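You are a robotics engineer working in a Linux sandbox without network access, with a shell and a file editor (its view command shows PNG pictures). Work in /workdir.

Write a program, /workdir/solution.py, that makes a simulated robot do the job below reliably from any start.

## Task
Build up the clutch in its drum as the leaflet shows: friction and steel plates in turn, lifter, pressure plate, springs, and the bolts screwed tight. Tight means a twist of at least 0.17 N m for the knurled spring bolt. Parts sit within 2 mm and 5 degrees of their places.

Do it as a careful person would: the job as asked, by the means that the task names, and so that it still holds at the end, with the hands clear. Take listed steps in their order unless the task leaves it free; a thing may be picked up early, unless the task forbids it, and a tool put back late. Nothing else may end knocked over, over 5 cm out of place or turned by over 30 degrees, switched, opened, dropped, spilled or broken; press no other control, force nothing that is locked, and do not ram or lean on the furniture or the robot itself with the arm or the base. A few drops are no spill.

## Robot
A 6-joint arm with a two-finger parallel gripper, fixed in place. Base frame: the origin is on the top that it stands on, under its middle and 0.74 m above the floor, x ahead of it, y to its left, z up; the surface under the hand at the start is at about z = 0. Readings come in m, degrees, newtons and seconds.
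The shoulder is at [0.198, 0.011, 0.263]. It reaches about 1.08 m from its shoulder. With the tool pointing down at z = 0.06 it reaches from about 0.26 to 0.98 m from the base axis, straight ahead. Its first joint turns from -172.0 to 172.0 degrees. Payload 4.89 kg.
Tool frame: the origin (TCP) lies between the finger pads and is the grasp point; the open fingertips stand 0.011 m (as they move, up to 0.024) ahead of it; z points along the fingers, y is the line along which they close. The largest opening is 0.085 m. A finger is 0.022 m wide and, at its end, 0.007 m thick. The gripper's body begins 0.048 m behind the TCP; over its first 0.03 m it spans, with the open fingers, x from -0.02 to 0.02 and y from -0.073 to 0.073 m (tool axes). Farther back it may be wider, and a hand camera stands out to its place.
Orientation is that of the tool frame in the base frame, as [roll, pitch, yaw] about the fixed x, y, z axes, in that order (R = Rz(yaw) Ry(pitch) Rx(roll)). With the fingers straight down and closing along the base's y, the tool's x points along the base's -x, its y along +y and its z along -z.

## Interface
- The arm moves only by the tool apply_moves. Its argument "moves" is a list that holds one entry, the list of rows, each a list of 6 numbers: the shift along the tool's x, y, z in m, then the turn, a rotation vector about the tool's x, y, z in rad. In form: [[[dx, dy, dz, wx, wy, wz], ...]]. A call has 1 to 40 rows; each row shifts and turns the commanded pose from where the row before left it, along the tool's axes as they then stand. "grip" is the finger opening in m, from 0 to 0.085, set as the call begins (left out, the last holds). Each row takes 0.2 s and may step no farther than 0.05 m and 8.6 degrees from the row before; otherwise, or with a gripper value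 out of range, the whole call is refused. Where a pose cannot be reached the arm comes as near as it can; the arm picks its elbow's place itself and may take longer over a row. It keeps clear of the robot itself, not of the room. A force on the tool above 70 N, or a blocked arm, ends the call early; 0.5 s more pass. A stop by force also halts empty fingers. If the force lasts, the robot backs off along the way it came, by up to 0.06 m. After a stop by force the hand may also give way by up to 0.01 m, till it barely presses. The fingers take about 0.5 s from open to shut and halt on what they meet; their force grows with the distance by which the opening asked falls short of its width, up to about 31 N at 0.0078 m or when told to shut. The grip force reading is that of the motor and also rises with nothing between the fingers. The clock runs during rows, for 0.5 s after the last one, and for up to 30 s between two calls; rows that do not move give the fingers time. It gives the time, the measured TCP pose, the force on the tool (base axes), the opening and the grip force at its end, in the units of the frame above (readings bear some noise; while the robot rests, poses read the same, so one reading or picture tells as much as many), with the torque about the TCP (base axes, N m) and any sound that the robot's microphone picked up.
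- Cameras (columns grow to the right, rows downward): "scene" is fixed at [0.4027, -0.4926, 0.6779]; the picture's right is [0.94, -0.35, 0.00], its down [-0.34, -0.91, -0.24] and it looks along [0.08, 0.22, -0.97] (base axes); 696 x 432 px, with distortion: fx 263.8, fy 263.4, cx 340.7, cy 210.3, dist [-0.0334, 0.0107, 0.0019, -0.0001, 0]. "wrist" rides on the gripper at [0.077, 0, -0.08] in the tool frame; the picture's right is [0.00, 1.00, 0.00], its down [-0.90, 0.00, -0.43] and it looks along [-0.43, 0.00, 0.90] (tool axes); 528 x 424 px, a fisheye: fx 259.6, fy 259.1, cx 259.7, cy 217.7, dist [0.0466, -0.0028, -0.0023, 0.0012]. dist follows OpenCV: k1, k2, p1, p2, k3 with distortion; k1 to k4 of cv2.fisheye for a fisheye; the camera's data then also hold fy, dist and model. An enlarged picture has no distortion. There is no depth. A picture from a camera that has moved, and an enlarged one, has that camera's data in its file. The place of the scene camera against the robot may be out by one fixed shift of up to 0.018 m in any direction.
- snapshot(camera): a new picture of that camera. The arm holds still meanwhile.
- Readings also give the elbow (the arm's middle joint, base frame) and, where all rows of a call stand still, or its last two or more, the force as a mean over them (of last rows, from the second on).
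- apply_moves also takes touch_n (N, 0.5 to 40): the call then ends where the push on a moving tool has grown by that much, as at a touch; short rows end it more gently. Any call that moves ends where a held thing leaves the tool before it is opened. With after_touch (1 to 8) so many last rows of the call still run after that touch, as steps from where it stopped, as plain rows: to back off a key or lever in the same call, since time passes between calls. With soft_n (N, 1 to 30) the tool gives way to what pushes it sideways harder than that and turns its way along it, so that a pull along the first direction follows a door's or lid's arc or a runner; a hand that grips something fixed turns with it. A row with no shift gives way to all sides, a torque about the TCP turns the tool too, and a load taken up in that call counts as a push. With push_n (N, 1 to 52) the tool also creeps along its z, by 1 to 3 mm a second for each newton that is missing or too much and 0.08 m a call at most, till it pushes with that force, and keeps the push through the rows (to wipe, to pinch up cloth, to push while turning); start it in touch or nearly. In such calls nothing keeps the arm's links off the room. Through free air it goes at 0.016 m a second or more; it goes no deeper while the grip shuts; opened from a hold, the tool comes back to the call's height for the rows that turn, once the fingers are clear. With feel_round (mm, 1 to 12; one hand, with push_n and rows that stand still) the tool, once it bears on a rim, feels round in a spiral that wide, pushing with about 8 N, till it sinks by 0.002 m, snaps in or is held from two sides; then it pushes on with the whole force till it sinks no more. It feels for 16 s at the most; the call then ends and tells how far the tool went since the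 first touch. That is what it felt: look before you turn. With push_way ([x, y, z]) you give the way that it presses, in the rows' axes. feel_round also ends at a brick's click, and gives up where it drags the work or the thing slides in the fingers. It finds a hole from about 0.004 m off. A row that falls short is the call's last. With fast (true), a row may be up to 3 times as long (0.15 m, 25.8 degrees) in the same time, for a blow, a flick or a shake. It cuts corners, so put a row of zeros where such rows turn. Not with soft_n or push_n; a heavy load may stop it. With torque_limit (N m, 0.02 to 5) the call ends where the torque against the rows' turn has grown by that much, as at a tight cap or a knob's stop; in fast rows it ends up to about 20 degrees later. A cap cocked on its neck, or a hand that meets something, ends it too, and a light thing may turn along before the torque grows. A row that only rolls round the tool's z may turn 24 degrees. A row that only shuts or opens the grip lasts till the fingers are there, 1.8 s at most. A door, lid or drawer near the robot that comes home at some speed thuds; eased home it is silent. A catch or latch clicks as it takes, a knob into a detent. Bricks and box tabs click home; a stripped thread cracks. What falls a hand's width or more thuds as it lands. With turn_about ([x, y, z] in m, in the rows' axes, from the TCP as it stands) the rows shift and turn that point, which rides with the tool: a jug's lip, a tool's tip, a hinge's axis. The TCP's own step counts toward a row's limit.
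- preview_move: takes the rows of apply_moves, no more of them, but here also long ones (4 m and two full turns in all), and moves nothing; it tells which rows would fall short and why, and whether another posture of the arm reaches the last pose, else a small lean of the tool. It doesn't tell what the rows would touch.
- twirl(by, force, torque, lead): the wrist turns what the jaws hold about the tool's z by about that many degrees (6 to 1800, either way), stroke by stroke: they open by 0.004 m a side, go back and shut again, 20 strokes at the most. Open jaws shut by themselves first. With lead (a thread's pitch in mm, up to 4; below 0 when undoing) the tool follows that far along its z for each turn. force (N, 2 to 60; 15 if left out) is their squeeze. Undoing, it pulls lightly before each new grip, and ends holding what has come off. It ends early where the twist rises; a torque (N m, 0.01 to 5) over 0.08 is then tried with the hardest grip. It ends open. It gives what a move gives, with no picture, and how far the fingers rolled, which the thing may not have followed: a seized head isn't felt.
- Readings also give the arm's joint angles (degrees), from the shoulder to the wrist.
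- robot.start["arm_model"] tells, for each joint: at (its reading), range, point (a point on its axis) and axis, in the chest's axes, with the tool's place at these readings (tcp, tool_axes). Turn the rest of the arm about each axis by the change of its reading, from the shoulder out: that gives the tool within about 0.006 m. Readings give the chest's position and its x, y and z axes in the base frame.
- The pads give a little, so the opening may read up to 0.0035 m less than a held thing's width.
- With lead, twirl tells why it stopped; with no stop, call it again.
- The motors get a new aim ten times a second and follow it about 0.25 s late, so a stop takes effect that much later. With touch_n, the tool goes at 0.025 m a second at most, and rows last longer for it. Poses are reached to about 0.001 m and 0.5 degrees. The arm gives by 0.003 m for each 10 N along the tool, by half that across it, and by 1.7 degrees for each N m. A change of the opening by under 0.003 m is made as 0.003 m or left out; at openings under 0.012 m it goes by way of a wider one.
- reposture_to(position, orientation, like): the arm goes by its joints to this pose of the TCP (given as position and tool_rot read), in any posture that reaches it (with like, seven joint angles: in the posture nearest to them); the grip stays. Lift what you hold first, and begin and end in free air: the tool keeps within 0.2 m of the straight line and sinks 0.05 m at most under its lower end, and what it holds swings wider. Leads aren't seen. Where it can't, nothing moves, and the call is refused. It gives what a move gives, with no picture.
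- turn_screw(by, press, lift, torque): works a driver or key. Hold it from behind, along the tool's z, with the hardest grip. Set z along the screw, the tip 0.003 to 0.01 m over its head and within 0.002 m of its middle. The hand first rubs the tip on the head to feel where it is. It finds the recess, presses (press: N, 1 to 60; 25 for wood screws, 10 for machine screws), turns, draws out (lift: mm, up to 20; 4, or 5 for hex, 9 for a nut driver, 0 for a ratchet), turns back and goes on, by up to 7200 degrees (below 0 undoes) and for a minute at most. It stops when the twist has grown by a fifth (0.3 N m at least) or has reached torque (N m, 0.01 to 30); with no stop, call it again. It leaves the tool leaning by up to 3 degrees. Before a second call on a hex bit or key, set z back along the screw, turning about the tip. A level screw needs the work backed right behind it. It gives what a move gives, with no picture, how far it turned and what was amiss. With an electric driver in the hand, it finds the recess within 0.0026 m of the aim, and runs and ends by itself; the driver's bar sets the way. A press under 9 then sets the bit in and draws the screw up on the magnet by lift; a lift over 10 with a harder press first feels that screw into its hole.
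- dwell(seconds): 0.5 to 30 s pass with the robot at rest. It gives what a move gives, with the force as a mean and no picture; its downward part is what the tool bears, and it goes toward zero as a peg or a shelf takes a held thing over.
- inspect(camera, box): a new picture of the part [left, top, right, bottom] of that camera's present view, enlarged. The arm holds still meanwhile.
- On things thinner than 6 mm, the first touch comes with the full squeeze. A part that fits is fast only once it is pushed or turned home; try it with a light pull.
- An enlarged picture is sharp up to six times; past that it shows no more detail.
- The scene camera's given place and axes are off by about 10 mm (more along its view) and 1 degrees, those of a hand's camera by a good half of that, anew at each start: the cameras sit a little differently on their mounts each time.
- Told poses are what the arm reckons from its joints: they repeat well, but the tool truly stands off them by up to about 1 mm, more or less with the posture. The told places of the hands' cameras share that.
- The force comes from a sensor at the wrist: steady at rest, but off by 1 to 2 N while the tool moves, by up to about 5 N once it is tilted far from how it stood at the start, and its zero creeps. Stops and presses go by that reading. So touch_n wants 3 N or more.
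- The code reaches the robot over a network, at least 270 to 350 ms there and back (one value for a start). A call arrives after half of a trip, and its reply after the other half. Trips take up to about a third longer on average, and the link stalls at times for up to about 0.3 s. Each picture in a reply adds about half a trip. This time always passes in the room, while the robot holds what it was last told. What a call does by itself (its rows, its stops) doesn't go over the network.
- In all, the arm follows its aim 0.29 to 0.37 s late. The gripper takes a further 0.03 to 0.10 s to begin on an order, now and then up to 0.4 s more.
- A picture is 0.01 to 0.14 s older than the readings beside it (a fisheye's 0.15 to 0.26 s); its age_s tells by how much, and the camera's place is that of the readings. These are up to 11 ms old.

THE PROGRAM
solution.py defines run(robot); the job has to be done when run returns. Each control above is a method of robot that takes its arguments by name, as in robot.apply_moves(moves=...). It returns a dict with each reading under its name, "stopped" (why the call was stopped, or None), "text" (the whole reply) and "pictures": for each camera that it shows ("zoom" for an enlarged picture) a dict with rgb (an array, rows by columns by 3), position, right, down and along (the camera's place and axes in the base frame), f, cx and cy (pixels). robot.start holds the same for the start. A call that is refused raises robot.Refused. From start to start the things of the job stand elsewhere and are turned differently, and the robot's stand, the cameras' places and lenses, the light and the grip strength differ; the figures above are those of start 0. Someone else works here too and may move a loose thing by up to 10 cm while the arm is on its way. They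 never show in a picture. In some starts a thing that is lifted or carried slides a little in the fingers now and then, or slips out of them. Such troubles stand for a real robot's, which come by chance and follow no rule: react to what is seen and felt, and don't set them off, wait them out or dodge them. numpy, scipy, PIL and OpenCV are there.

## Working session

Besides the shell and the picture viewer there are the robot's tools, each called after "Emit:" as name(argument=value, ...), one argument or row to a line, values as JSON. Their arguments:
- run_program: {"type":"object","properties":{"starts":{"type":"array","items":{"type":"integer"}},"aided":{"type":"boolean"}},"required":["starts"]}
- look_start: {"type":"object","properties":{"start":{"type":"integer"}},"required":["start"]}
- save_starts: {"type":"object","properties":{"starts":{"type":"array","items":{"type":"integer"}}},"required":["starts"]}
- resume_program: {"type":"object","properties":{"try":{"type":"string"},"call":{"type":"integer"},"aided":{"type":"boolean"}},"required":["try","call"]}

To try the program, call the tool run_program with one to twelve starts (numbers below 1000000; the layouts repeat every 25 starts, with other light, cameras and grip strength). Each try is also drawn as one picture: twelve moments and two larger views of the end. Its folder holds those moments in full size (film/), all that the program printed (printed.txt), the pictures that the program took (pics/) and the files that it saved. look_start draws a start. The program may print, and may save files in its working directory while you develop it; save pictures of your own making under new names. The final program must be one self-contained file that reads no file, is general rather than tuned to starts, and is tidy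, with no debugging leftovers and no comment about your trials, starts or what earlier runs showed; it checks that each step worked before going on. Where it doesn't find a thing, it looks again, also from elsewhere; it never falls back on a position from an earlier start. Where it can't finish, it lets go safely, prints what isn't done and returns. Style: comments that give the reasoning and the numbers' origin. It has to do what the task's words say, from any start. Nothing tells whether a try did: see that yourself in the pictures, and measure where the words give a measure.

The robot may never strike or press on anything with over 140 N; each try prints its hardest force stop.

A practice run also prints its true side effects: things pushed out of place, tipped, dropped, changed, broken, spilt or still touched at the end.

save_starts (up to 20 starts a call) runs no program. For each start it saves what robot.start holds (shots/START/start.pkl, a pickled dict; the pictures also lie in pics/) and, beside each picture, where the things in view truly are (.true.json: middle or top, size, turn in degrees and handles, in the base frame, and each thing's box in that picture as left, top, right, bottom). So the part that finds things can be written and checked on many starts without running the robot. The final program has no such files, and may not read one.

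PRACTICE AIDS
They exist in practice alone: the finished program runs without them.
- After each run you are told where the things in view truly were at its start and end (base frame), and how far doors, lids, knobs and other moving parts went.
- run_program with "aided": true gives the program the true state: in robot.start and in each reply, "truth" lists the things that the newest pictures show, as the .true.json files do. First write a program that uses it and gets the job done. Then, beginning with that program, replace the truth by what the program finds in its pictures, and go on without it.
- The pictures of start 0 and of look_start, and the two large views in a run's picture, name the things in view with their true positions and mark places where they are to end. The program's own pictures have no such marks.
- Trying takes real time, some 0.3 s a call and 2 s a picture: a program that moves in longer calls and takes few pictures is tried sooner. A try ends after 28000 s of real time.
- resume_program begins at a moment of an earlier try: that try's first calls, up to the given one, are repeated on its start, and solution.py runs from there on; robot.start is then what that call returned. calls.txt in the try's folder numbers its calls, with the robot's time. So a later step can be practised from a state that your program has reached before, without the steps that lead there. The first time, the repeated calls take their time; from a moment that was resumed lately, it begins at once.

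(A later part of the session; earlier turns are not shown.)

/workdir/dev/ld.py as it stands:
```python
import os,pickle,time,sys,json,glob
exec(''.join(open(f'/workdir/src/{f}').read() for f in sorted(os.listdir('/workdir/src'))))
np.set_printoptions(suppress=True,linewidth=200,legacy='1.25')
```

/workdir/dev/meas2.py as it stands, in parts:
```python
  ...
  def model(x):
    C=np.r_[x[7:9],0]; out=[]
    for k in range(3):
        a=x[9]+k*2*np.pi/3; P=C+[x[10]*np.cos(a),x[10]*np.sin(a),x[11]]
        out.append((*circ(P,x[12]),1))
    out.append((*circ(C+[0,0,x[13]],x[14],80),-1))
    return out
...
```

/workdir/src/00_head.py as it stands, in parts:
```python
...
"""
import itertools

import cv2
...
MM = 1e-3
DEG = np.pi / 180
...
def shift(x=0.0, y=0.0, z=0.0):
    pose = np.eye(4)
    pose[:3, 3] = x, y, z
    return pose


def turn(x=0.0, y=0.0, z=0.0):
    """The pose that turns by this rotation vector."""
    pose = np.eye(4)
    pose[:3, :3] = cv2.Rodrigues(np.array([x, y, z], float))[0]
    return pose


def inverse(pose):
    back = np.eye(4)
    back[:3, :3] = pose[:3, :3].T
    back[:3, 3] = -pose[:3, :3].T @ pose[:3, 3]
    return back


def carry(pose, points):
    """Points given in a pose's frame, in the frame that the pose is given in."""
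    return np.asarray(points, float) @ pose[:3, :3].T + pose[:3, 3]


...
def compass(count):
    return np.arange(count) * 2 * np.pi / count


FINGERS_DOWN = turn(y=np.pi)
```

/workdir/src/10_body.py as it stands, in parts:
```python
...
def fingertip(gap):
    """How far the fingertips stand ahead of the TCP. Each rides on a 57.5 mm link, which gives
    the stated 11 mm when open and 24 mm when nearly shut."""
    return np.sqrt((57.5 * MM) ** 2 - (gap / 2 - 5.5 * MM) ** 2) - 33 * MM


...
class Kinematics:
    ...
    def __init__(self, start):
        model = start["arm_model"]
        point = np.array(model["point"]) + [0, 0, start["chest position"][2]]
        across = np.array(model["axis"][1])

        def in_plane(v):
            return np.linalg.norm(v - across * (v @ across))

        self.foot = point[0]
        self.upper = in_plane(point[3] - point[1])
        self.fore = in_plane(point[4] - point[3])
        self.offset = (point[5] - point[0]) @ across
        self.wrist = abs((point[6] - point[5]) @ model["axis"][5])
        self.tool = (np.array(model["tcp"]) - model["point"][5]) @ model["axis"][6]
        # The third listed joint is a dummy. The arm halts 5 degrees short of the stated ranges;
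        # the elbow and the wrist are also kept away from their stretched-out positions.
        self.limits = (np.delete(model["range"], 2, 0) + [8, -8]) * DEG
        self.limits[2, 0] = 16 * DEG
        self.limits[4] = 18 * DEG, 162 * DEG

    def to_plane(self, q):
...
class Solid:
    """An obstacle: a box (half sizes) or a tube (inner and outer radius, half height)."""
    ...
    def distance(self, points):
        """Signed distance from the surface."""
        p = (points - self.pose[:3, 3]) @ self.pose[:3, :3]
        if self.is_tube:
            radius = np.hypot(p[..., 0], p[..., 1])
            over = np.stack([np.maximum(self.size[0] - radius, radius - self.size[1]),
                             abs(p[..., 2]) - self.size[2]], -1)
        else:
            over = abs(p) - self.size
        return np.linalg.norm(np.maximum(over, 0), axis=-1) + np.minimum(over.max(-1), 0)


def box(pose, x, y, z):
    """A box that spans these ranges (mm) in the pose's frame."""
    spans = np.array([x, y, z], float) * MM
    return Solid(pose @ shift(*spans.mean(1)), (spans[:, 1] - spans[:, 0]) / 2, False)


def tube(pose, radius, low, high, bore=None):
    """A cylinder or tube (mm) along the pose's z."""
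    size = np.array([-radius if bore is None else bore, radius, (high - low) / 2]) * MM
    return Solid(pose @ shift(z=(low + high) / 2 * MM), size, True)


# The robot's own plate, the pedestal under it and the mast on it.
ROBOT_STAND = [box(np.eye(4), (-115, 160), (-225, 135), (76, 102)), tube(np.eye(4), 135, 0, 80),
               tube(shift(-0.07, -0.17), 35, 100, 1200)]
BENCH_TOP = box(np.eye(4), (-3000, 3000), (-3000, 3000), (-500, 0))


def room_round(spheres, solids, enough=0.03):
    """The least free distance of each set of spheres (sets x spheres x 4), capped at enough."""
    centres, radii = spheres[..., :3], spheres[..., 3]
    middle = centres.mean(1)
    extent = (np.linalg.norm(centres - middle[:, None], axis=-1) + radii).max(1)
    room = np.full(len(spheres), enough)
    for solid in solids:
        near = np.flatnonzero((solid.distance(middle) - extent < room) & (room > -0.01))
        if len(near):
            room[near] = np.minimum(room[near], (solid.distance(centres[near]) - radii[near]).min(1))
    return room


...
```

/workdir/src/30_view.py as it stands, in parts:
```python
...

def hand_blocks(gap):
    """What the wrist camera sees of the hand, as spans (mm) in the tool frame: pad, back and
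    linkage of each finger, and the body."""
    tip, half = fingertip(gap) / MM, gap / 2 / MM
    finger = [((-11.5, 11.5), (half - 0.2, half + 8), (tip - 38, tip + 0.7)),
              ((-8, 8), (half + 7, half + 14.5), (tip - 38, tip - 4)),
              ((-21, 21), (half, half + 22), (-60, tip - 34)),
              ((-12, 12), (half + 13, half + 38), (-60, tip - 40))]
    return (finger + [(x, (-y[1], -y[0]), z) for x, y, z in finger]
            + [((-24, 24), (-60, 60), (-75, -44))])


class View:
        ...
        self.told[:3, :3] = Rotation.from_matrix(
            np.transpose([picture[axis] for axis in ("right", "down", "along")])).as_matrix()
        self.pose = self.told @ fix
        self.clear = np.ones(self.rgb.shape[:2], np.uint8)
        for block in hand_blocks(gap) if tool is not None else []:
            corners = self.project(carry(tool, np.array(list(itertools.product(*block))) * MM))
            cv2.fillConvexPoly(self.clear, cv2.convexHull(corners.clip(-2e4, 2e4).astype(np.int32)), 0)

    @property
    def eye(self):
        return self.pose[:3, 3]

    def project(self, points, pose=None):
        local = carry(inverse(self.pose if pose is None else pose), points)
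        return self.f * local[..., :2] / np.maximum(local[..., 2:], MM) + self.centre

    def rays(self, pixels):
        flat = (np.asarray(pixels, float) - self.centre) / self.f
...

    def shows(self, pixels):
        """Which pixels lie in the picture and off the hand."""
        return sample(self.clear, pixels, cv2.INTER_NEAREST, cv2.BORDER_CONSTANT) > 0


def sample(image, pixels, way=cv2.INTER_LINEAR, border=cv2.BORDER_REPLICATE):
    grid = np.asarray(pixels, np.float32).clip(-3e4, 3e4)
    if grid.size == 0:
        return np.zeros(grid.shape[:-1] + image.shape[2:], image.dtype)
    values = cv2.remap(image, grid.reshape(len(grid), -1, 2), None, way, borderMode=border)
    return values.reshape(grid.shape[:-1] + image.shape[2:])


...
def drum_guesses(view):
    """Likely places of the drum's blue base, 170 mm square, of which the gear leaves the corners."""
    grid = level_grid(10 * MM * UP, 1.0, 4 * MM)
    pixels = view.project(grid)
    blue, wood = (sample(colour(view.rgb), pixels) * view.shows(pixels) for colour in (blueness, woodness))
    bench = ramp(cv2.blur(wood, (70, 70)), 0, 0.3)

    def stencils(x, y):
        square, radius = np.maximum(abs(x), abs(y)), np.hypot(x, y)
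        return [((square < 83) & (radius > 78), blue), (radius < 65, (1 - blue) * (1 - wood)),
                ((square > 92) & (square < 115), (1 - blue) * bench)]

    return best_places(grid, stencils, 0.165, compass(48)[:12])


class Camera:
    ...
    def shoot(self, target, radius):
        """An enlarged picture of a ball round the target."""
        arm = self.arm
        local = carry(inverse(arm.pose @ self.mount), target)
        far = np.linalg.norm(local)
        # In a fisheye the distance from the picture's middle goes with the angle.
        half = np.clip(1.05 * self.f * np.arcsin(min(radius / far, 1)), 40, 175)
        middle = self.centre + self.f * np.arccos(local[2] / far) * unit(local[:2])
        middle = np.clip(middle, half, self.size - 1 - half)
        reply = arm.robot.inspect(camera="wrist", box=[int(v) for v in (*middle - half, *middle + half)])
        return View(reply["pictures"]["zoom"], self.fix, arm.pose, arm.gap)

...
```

View /workdir/start0/pics/000_scene.png

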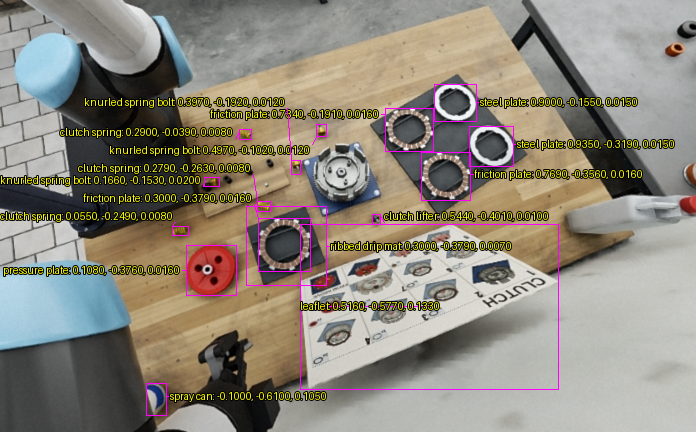

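```bash
cd /workdir && cat > dev/data.py <<'E'
exec(open('/workdir/dev/ld.py').read())
STARTS=[0,3,5,8,10,12,13,15,16,18,22,23]
def load(s):
    p=s if isinstance(s,str) else f'/workdir/runs/{"023" if s==4 else "024"}_start{s}/L.pkl'
    L=pickle.load(open(p,'rb'))
    for e in L: e['pic']['rgb']=cv2.imdecode(e['pic']['rgb'],1)
    return L
def mont(ims,n,out,W=None,labels=None):
    ims=[np.clip(i,0,255).astype(np.uint8) for i in ims]
    ims=[np.dstack([i]*3) if i.ndim==2 else i for i in ims]
    if W: ims=[cv2.resize(i,(W,int(i.shape[0]*W/i.shape[1])),interpolation=cv2.INTER_AREA if W<i.shape[1] else cv2.INTER_CUBIC) for i in ims]
    h=max(i.shape[0] for i in ims); w=max(i.shape[1] for i in ims)
    o=np.zeros((h*((len(ims)+n-1)//n),w*n,3),np.uint8)
    for k,i in enumerate(ims):
        i=np.ascontiguousarray(i)
        if labels: cv2.putText(i,str(labels[k]),(3,12),0,0.42,(0,255,255),1)
        o[k//n*h:k//n*h+i.shape[0],k%n*w:k%n*w+i.shape[1]]=i
    cv2.imwrite(out,o[...,::-1])
def truths(L):
    T={}
    for e in L:
        for t in e['truth'] or []: T[(t['name'],round(t['centre'][0],2),round(t['centre'][1],2))]=t
    return list(T.values())
E
cat > /tmp/a.py <<'E'
exec(open('/workdir/dev/data.py').read())
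L=load(0)
print([(i,e['tag'] if isinstance(e['tag'],str) else e['tag'][0]) for i,e in enumerate(L)])
mont([L[i]['pic']['rgb'] for i in (0,1,2,9,10,13)],3,'/tmp/a.png')
E
python3 /tmp/a.py
```

```text
[(0, 'scene'), (1, 'wide'), (2, 'drumfar'), (3, 'wide'), (4, 'drumfar'), (5, 'wide'), (6, 'drumfar'), (7, 'wide'), (8, 'drumfar'), (9, 'drum'), (10, 'drum'), (11, 'drum'), (12, 'drum'), (13, 'survey'), (14, 'survey'), (15, 'survey'), (16, 'survey'), (17, 'clutch spring'), (18, 'clutch spring'), (19, 'pressure plate'), (20, 'pressure plate'), (21, 'friction plate'), (22, 'friction plate'), (23, 'clutch spring'), (24, 'clutch spring'), (25, 'knurled spring bolt'), (26, 'knurled spring bolt'), (27, 'small parts stand'), (28, 'small parts stand'), (29, 'clutch lifter'), (30, 'clutch lifter'), (31, 'knurled spring bolt'), (32, 'knurled spring bolt'), (33, 'friction plate'), (34, 'friction plate'), (35, 'steel plate'), (36, 'steel plate'), (37, 'friction plate'), (38, 'friction plate'), (39, 'knurled spring bolt'), (40, 'knurled spring bolt'), (41, 'steel plate'), (42, 'steel plate'), (43, 'clutch spring'), (44, 'clutch spring')]
```

View /tmp/a.png

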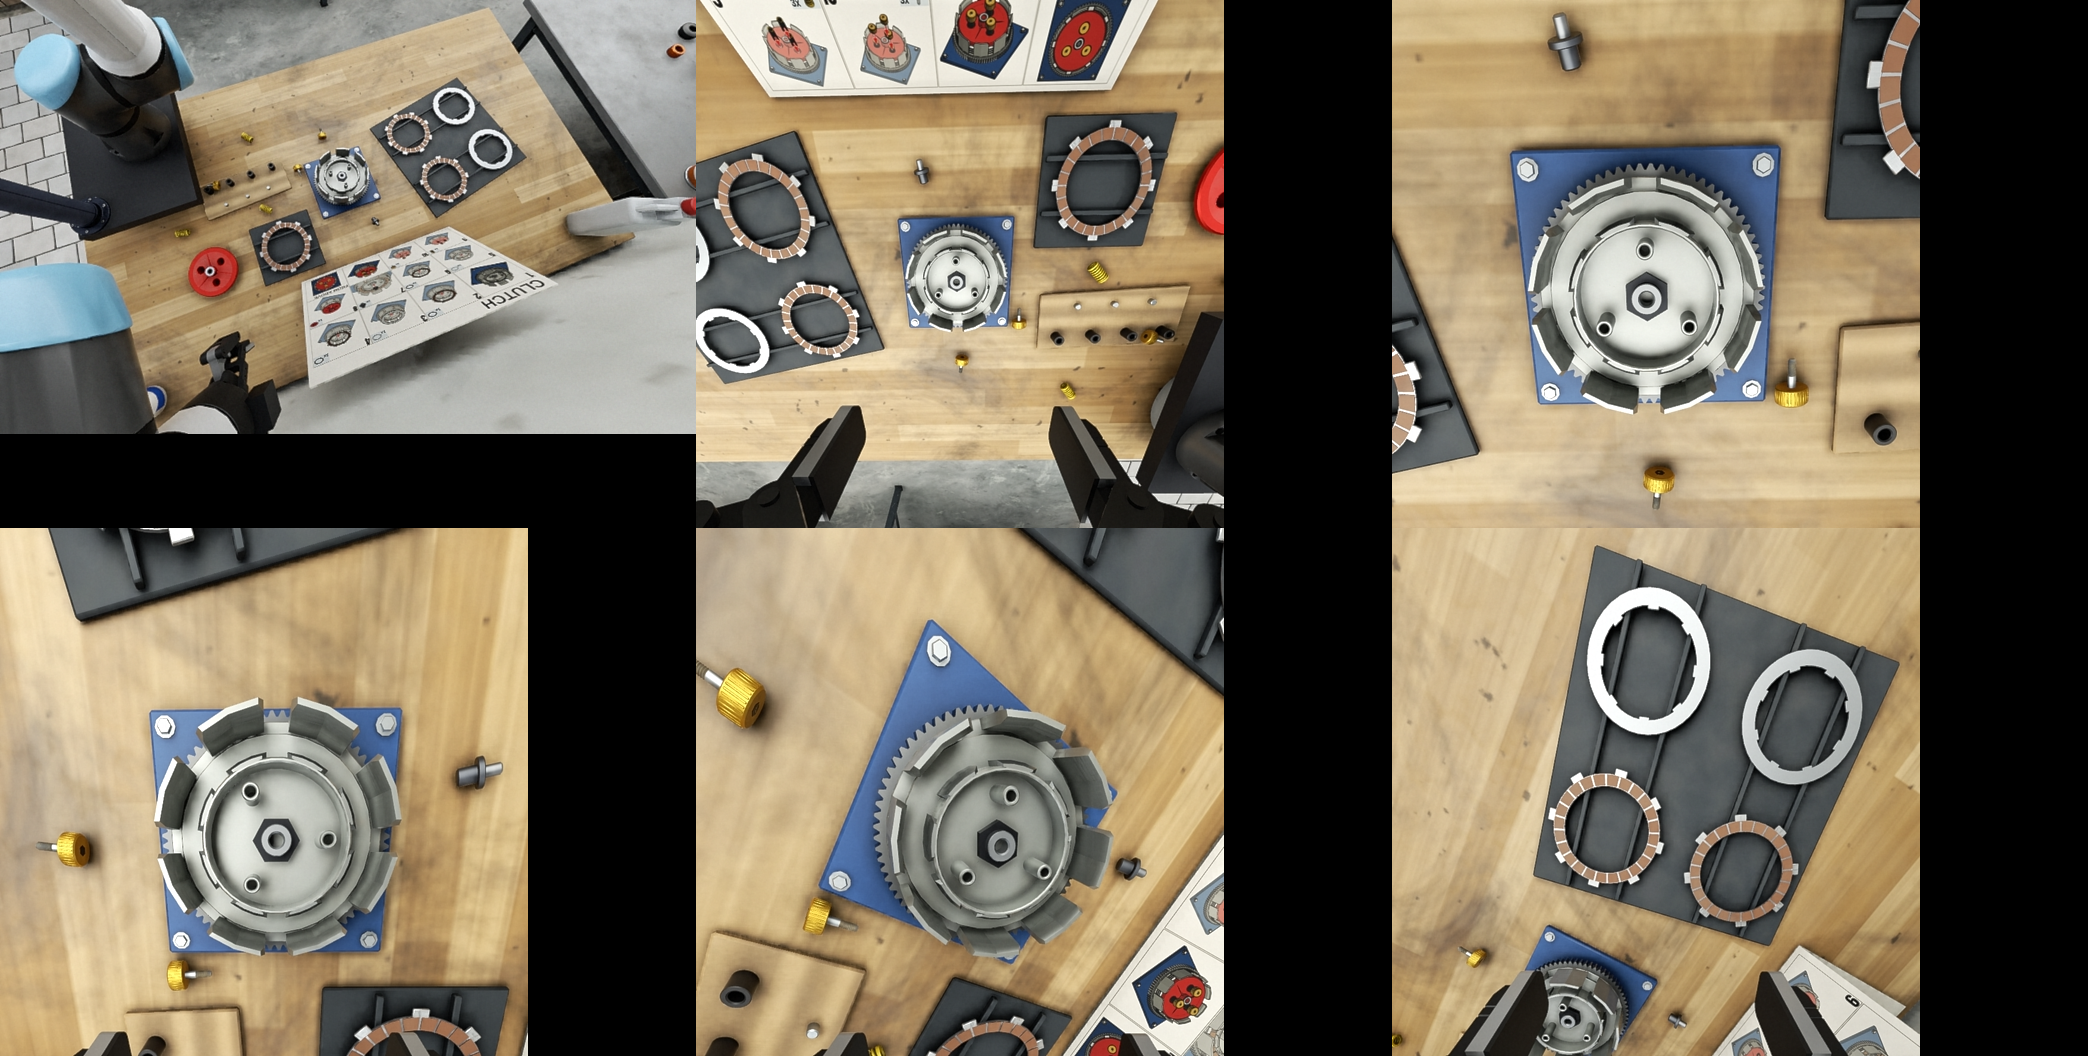

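```bash
cd /workdir && cat > /tmp/a.py <<'E'
exec(open('/workdir/dev/data.py').read())
ims=[];lab=[]
for s in STARTS+[4]:
    L=load(s)
    for i,e in enumerate(L):
        if not isinstance(e['tag'],str) and 'lifter' in e['tag'][0]:
            ims.append(e['pic']['rgb']); lab.append(f'{s}:{i}')
mont(ims,8,'/tmp/a.png',230,lab)
E
python3 /tmp/a.py
```

```text
(no output)
```

View /tmp/a.png

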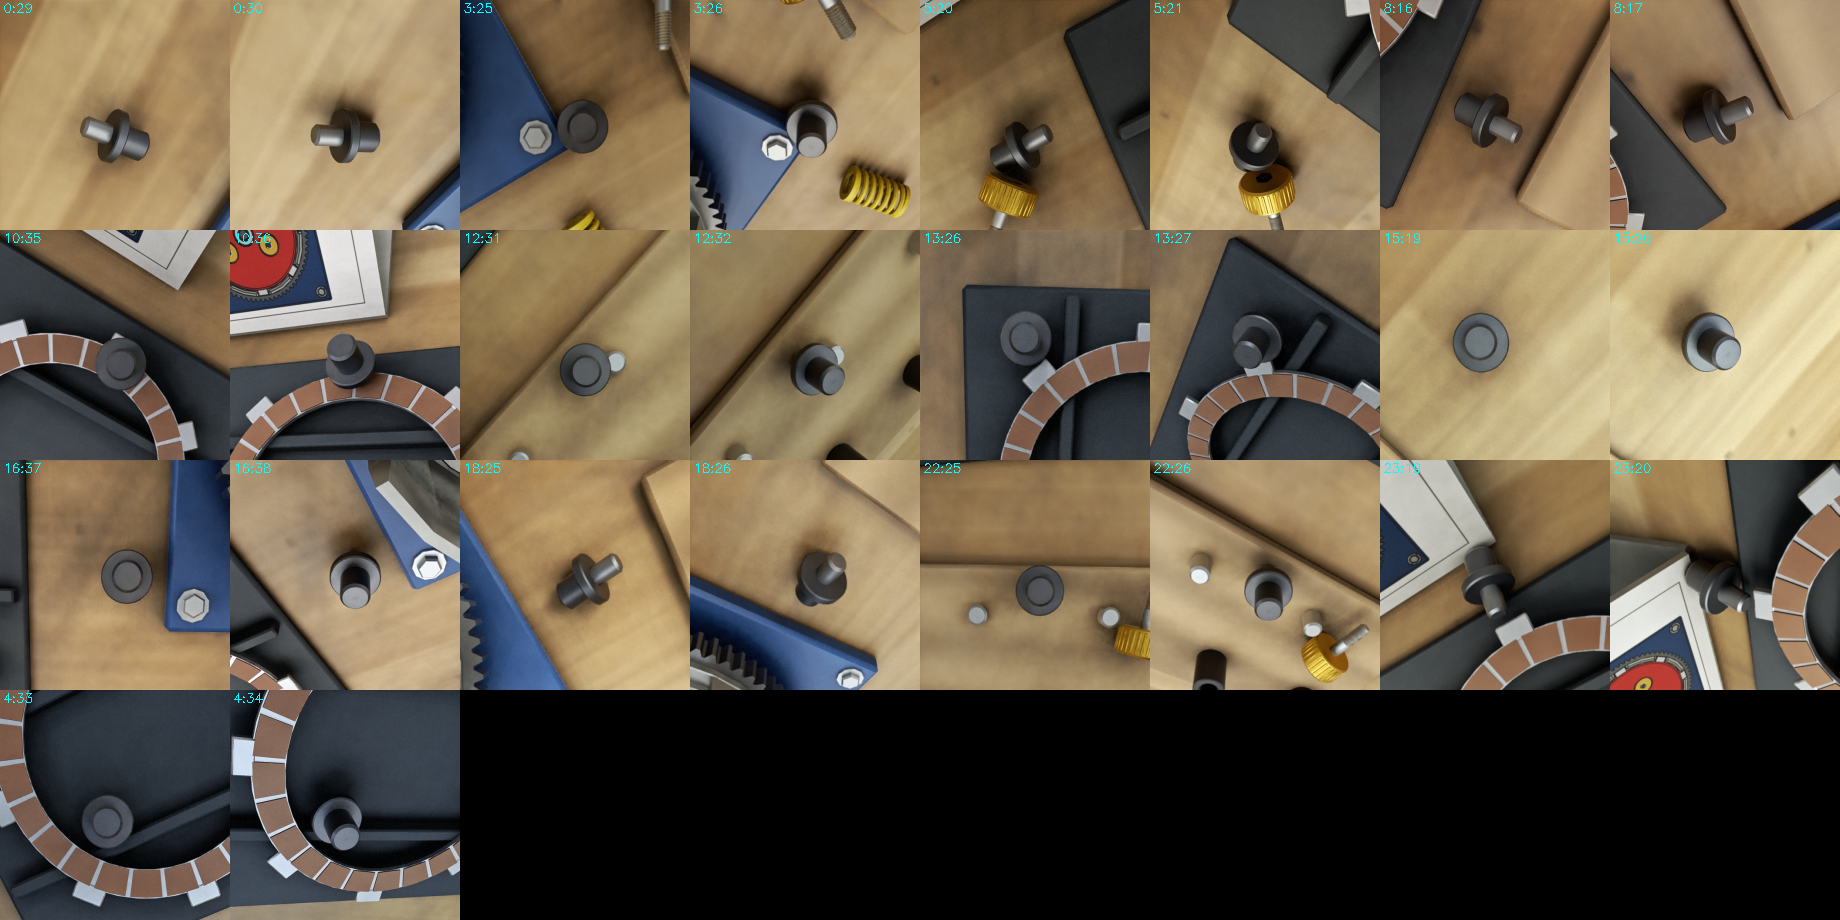

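```bash
cd /workdir && cat > /tmp/a.py <<'E'
exec(open('/workdir/dev/data.py').read())
for nm in ('bolt','clutch spring'):
  ims=[];lab=[]
  for s in STARTS+[4]:
    L=load(s); k=0
    for i,e in enumerate(L):
        if not isinstance(e['tag'],str) and nm in e['tag'][0]:
            k+=1
            if k%2: ims.append(e['pic']['rgb']); lab.append(f'{s}:{i}')
  mont(ims,10,f'/tmp/{nm[0]}.png',180,lab)
E
python3 /tmp/a.py
```

```text
(no output)
```

View /tmp/b.png

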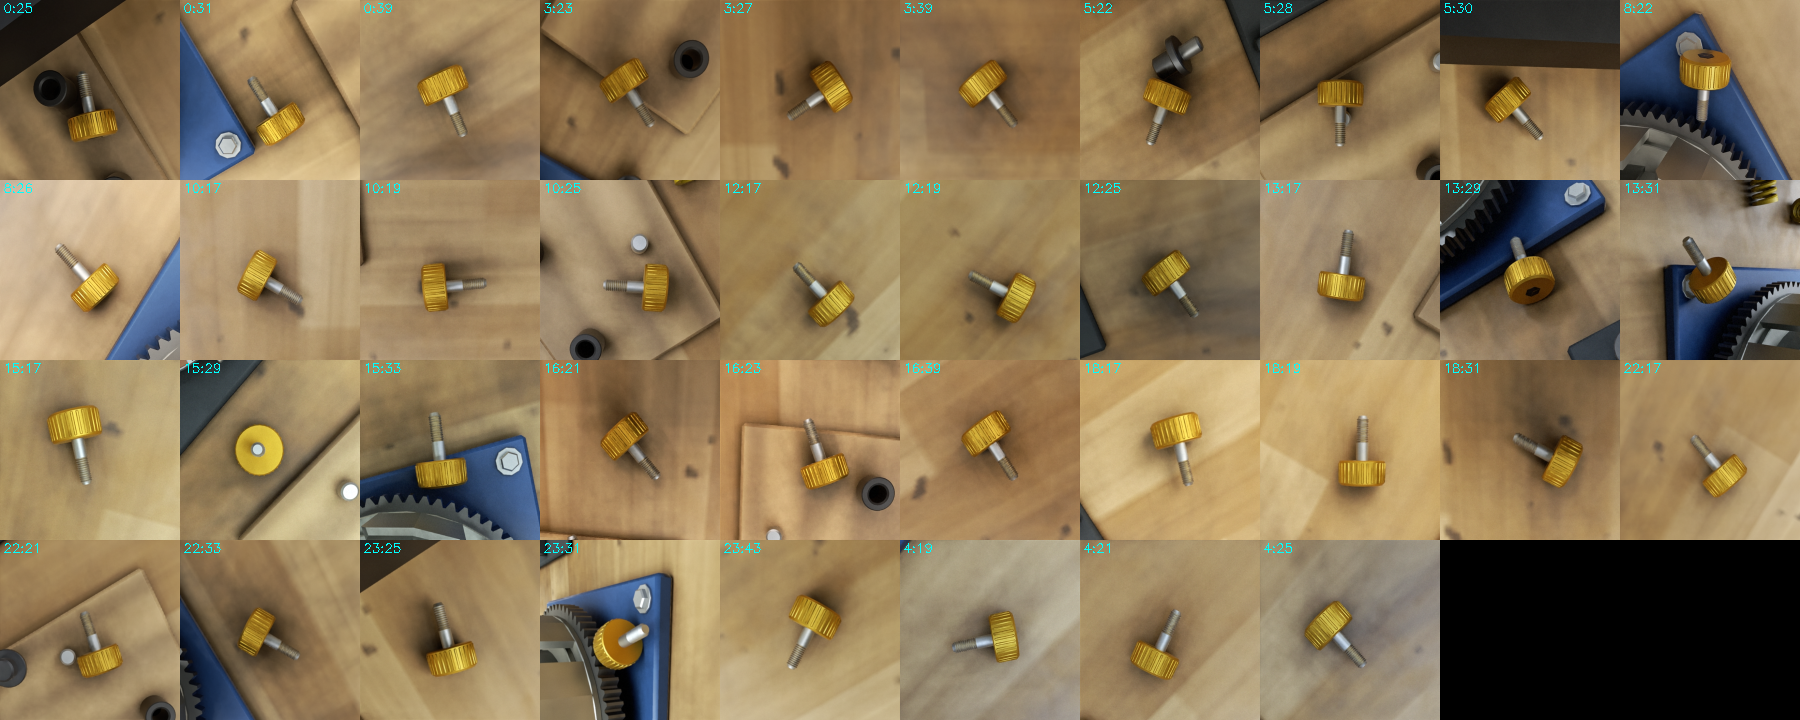

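View /tmp/c.png

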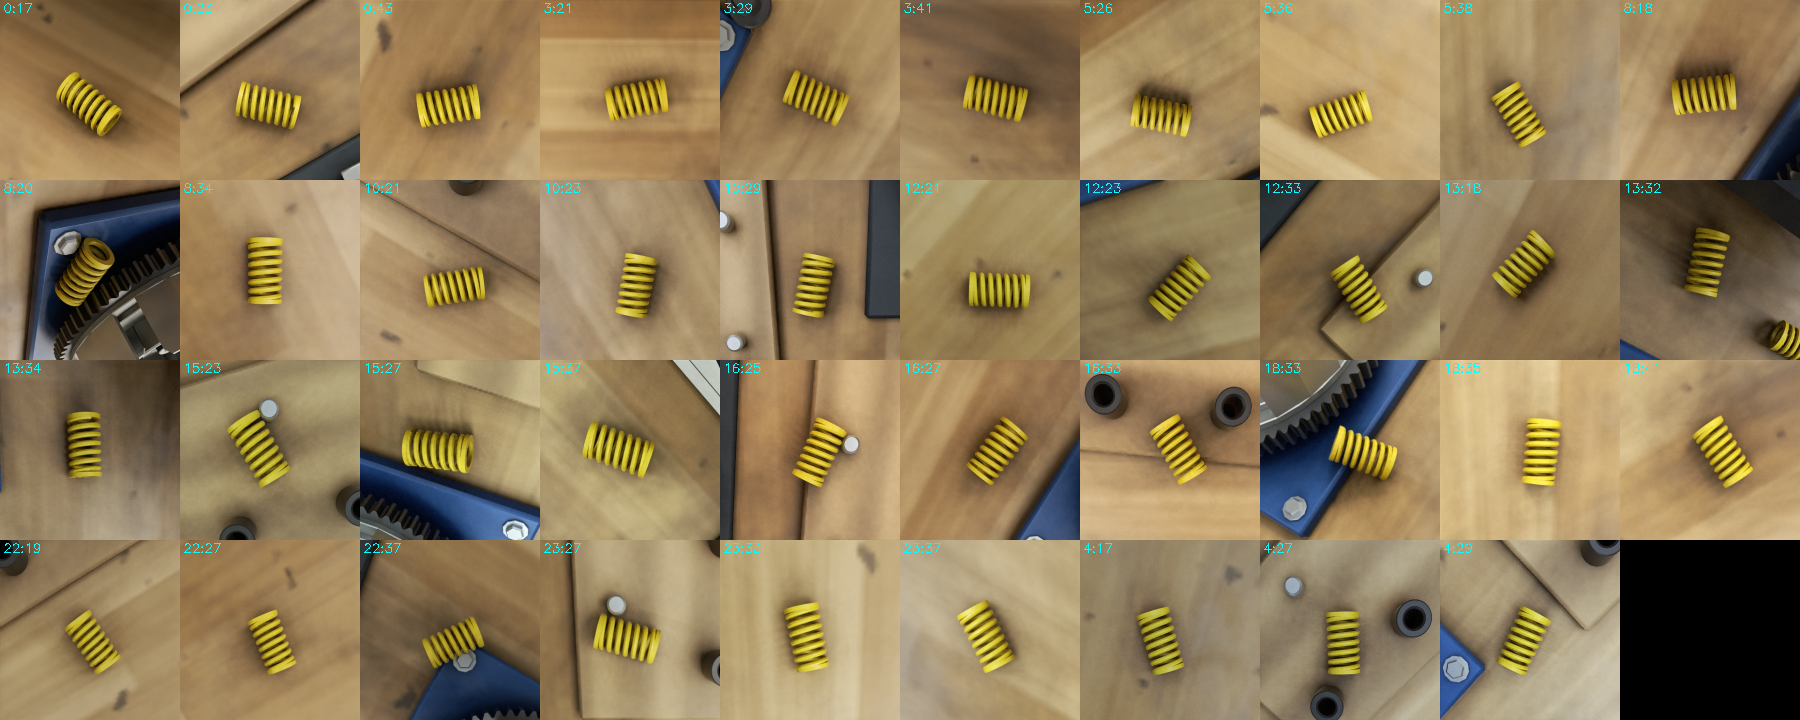

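```bash
cd /workdir && cat > /tmp/a.py <<'E'
exec(open('/workdir/dev/data.py').read())
for s in range(25):
    seen={}
    for c in ('scene','wrist'):
        for t in json.load(open(f'shots/{s}/pics/000_{c}.true.json'))['things']: seen[(t['name'],tuple(t['centre']))]=t
    T=list(seen.values()); lf=[t for t in T if t['name']=='leaflet']
    if not lf: print(s,'no leaflet'); continue
    lf=lf[0]; B=inverse(shift(*lf['centre'][:2])@turn(z=lf['yaw']*DEG))
    st=[t for t in T if 'plate' in t['name']][0]
    if carry(B,st['centre'])[1]>0: B=turn(z=np.pi)@B
    o=[(t['name'][:6],*(carry(B,t['centre'])[:2]*1000).round().astype(int)) for t in T if not any(k in t['name'] for k in('plate','spring','lifter','leaf','stand','mat'))]
    P=np.array([carry(B,t['centre'])[:2] for t in T if any(k in t['name'] for k in('plate','spring','lifter'))])*1000
    print(s,o,'back part',P[P[:,1].argmax()].round(),'range',P.min(0).round(),P.max(0).round()[0],'robot',(carry(B,[0.06,0,0])[:2]*1000).round())
print({t['name']:t['size'] for t in T})
L=load(0); mont([L[9]['pic']['rgb'][150:450,130:430],L[10]['pic']['rgb'][80:440,110:470]],2,'/tmp/a.png',800)
E
python3 /tmp/a.py
```

```text
0 [('spray ', 616, 33)] back part [ -28. -176.] range [-419. -538.] 461.0 robot [ 456. -577.]
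1 no leaflet
2 no leaflet
3 [] back part [ -31. -154.] range [-415. -549.] 426.0 robot [ 450. -564.]
4 [] back part [ 394. -165.] range [-398. -513.] 438.0 robot [-457. -582.]
5 [] back part [ 103. -157.] range [-411. -509.] 468.0 robot [ 500. -514.]
6 no leaflet
7 no leaflet
8 no leaflet
9 no leaflet
10 [] back part [420. -87.] range [-406. -502.] 420.0 robot [-450. -564.]
11 [] back part [260. -45.] range [-369. -579.] 475.0 robot [-458. -581.]
12 no leaflet
13 [] back part [ 438. -132.] range [-424. -470.] 440.0 robot [  50. -564.]
14 no leaflet
15 [] back part [  49. -140.] range [-387. -558.] 433.0 robot [-458. -581.]
16 [] back part [ 449. -121.] range [-398. -494.] 449.0 robot [ 540. -574.]
17 [] back part [ 423. -175.] range [-404. -540.] 423.0 robot [ 508. -581.]
18 no leaflet
19 [] back part [ -46. -173.] range [-397. -548.] 466.0 robot [-390. -624.]
20 [] back part [ 418. -131.] range [-414. -504.] 419.0 robot [ 500. -514.]
21 [('canist', -580, 36)] back part [ 206. -195.] range [-381. -602.] 453.0 robot [-390. -624.]
22 no leaflet
23 no leaflet
24 [('spray ', 697, 83)] back part [ 139. -139.] range [-295. -508.] 576.0 robot [ 606. -468.]
{'friction plate': [0.137, 0.137, 0.004], 'steel plate': [0.124, 0.124, 0.002], 'clutch lifter': [0.021, 0.021, 0.027], 'pressure plate': [0.123, 0.123, 0.032], 'clutch spring': [0.017, 0.016, 0.03], 'knurled spring bolt': [0.024, 0.024, 0.033], 'ribbed drip mat': [0.165, 0.157, 0.014], 'leaflet': [0.42, 0.193, 0.265], 'spray can': [0.065, 0.062, 0.21]}
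```

View /tmp/a.png

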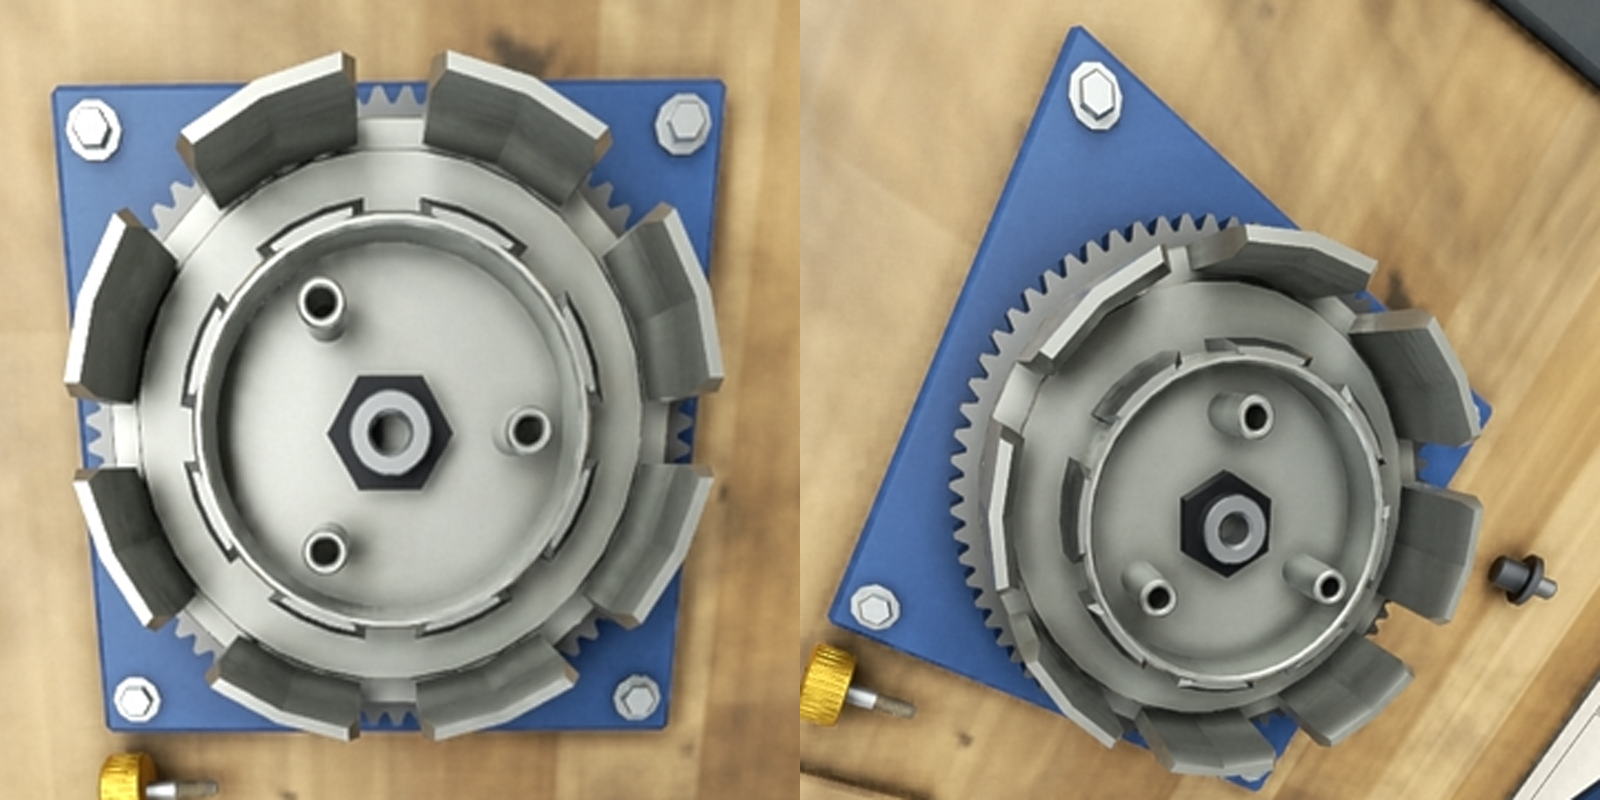

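```bash
cd /workdir && python3 - <<'E'
import re
p='src/10_body.py'; s=open(p).read()
s=s.replace("""        # The third listed joint is a dummy. The arm halts 5 degrees short of the stated ranges;
        # the elbow and the wrist are also kept away from their stretched-out positions.
        self.limits = (np.delete(model["range"], 2, 0) + [8, -8]) * DEG
        self.limits[2, 0] = 16 * DEG
        self.limits[4] = 18 * DEG, 162 * DEG
""","""        # The third listed joint is a dummy. The arm halts 5 degrees short of the stated ranges.
        # Elbow and wrist are also kept from stretching out and from folding onto the arm.
        self.limits = (np.delete(model["range"], 2, 0) + [8, -8]) * DEG
        self.limits[2] = 16 * DEG, 150 * DEG
        self.limits[4] = 18 * DEG, 140 * DEG
""")
s=s.replace("""        return np.linalg.norm(np.maximum(over, 0), axis=-1) + np.minimum(over.max(-1), 0)

""","""        return np.linalg.norm(np.maximum(over, 0), axis=-1) + np.minimum(over.max(-1), 0)

    def chord(self, points, eye):
        \"\"\"How much of the line from each point to the eye runs inside.\"\"\"
        start = (points - self.pose[:3, 3]) @ self.pose[:3, :3]
        way = (eye - points) @ self.pose[:3, :3] + 1e-12

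        def slab(k):
            middle, half = -start[:, k] / way[:, k], self.size[k] / abs(way[:, k])
            return middle - half, middle + half

        def barrel(radius):
            speed = (way[:, :2] ** 2).sum(1)
            middle = -(start[:, :2] * way[:, :2]).sum(1) / speed
            half = np.sqrt(np.maximum(middle ** 2 + (radius ** 2 - (start[:, :2] ** 2).sum(1)) / speed, 0))
            return middle - half, middle + half

        def common(*spans):
            enter, leave = zip(*spans)
            return np.maximum(np.min(leave, 0).clip(0, 1) - np.max(enter, 0).clip(0, 1), 0)

        if not self.is_tube:
            share = common(slab(0), slab(1), slab(2))
        else:
            share = common(slab(2), barrel(self.size[1]))
            if self.size[0] > 0:
                share -= common(slab(2), barrel(self.size[0]))
        return share * np.linalg.norm(way, axis=1)

    def moved(self, pose):
        return Solid(pose @ self.pose, self.size, self.is_tube)

""")
open(p,'w').write(s)

p='src/30_view.py'; s=open(p).read()
i=s.index('def hand_blocks'); j=s.index('    @property\n    def eye')
s=s[:i]+'''def hand_blocks(tool, gap):
    """What the wrist camera sees of the hand: pad, back and linkage of each finger, and the body."""
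    tip, half = fingertip(gap) / MM, gap / 2 / MM
    finger = [((-11.5, 11.5), (half, half + 8), (tip - 38, tip + 0.7)),
              ((-8, 8), (half + 7, half + 14.5), (tip - 38, tip - 4)),
              ((-21, 21), (half, half + 22), (-60, tip - 34)),
              ((-12, 12), (half + 13, half + 38), (-60, tip - 40))]
    return ([box(tool @ turn(z=side), *spans) for side in compass(2) for spans in finger]
            + [box(tool, (-24, 24), (-60, 60), (-75, -44))])


class View:
    """An enlarged picture, which is a plain pinhole picture, with its camera's pose."""

    def __init__(self, picture, fix=np.eye(4), hand=()):
        self.rgb = np.asarray(picture["rgb"], np.float32)
        self.f, self.centre = picture["f"], np.array([picture["cx"], picture["cy"]])
        self.told = shift(*picture["position"])
        self.told[:3, :3] = Rotation.from_matrix(
            np.transpose([picture[axis] for axis in ("right", "down", "along")])).as_matrix()
        self.pose = self.told @ fix
        self.hand = list(hand)
        self.clear = np.ones(self.rgb.shape[:2], np.uint8)
        for block in hand:
            corners = self.project(carry(block.pose, CORNERS * block.size))
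            cv2.fillConvexPoly(self.clear, cv2.convexHull(corners.clip(-2e4, 2e4).astype(np.int32)), 0)
        self.layer = functools.lru_cache(None)(lambda colour: colour(self.rgb))

'''+s[j:]
s=s.replace('''    def shows(self, pixels):
        """Which pixels lie in the picture and off the hand."""
        return sample(self.clear, pixels, cv2.INTER_NEAREST, cv2.BORDER_CONSTANT) > 0
''','''    def frames(self, points):
        """Which points lie within the picture."""
        pixels = self.project(points)
        return ((pixels > 3) & (pixels < np.array(self.clear.shape[::-1]) - 4)).all(-1)

    def shows(self, points):
        """Which points lie within the picture and off the hand."""
        return sample(self.clear, self.project(points), cv2.INTER_NEAREST, cv2.BORDER_CONSTANT) > 0

    def read(self, colour, points):
        return sample(self.layer(colour), self.project(points))
''')
s=s.replace("return View(reply[\"pictures\"][\"zoom\"], self.fix, arm.pose, arm.gap)","return View(reply[\"pictures\"][\"zoom\"], self.fix, hand_blocks(arm.pose, arm.gap))")
s=s.replace("""    pixels = view.project(grid)
    blue, wood = (sample(colour(view.rgb), pixels) * view.shows(pixels) for colour in (blueness, woodness))
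""","""    blue, wood = (view.read(colour, grid) * view.shows(grid) for colour in (blueness, woodness))
""")
open(p,'w').write(s)
p='src/00_head.py'; s=open(p).read()
s=s.replace("import itertools\n","import functools\nimport itertools\n").replace("FINGERS_DOWN = turn(y=np.pi)\n","FINGERS_DOWN = turn(y=np.pi)\nCORNERS = np.array(list(itertools.product((-1.0, 1.0), repeat=3)))\n")
open(p,'w').write(s)
E
cat > /tmp/a.py <<'E'
exec(open('/workdir/dev/data.py').read())
# colour statistics in log-chroma
import collections
ims=[]
for s,i in ((0,1),(10,1),(12,1),(13,1),(15,1),(16,1),(4,13),(18,13)):
    L=load(s); rgb=L[i]['pic']['rgb'].astype(np.float32)
    r,g,b=np.moveaxis(cv2.GaussianBlur(rgb,(0,0),0.7)+12,-1,0)
    y=np.minimum(r,g)/b
    ims+= [rgb,(y-1)*120]
mont(ims,4,'/tmp/a.png',440)
E
python3 /tmp/a.py
```

```text
(no output)
```

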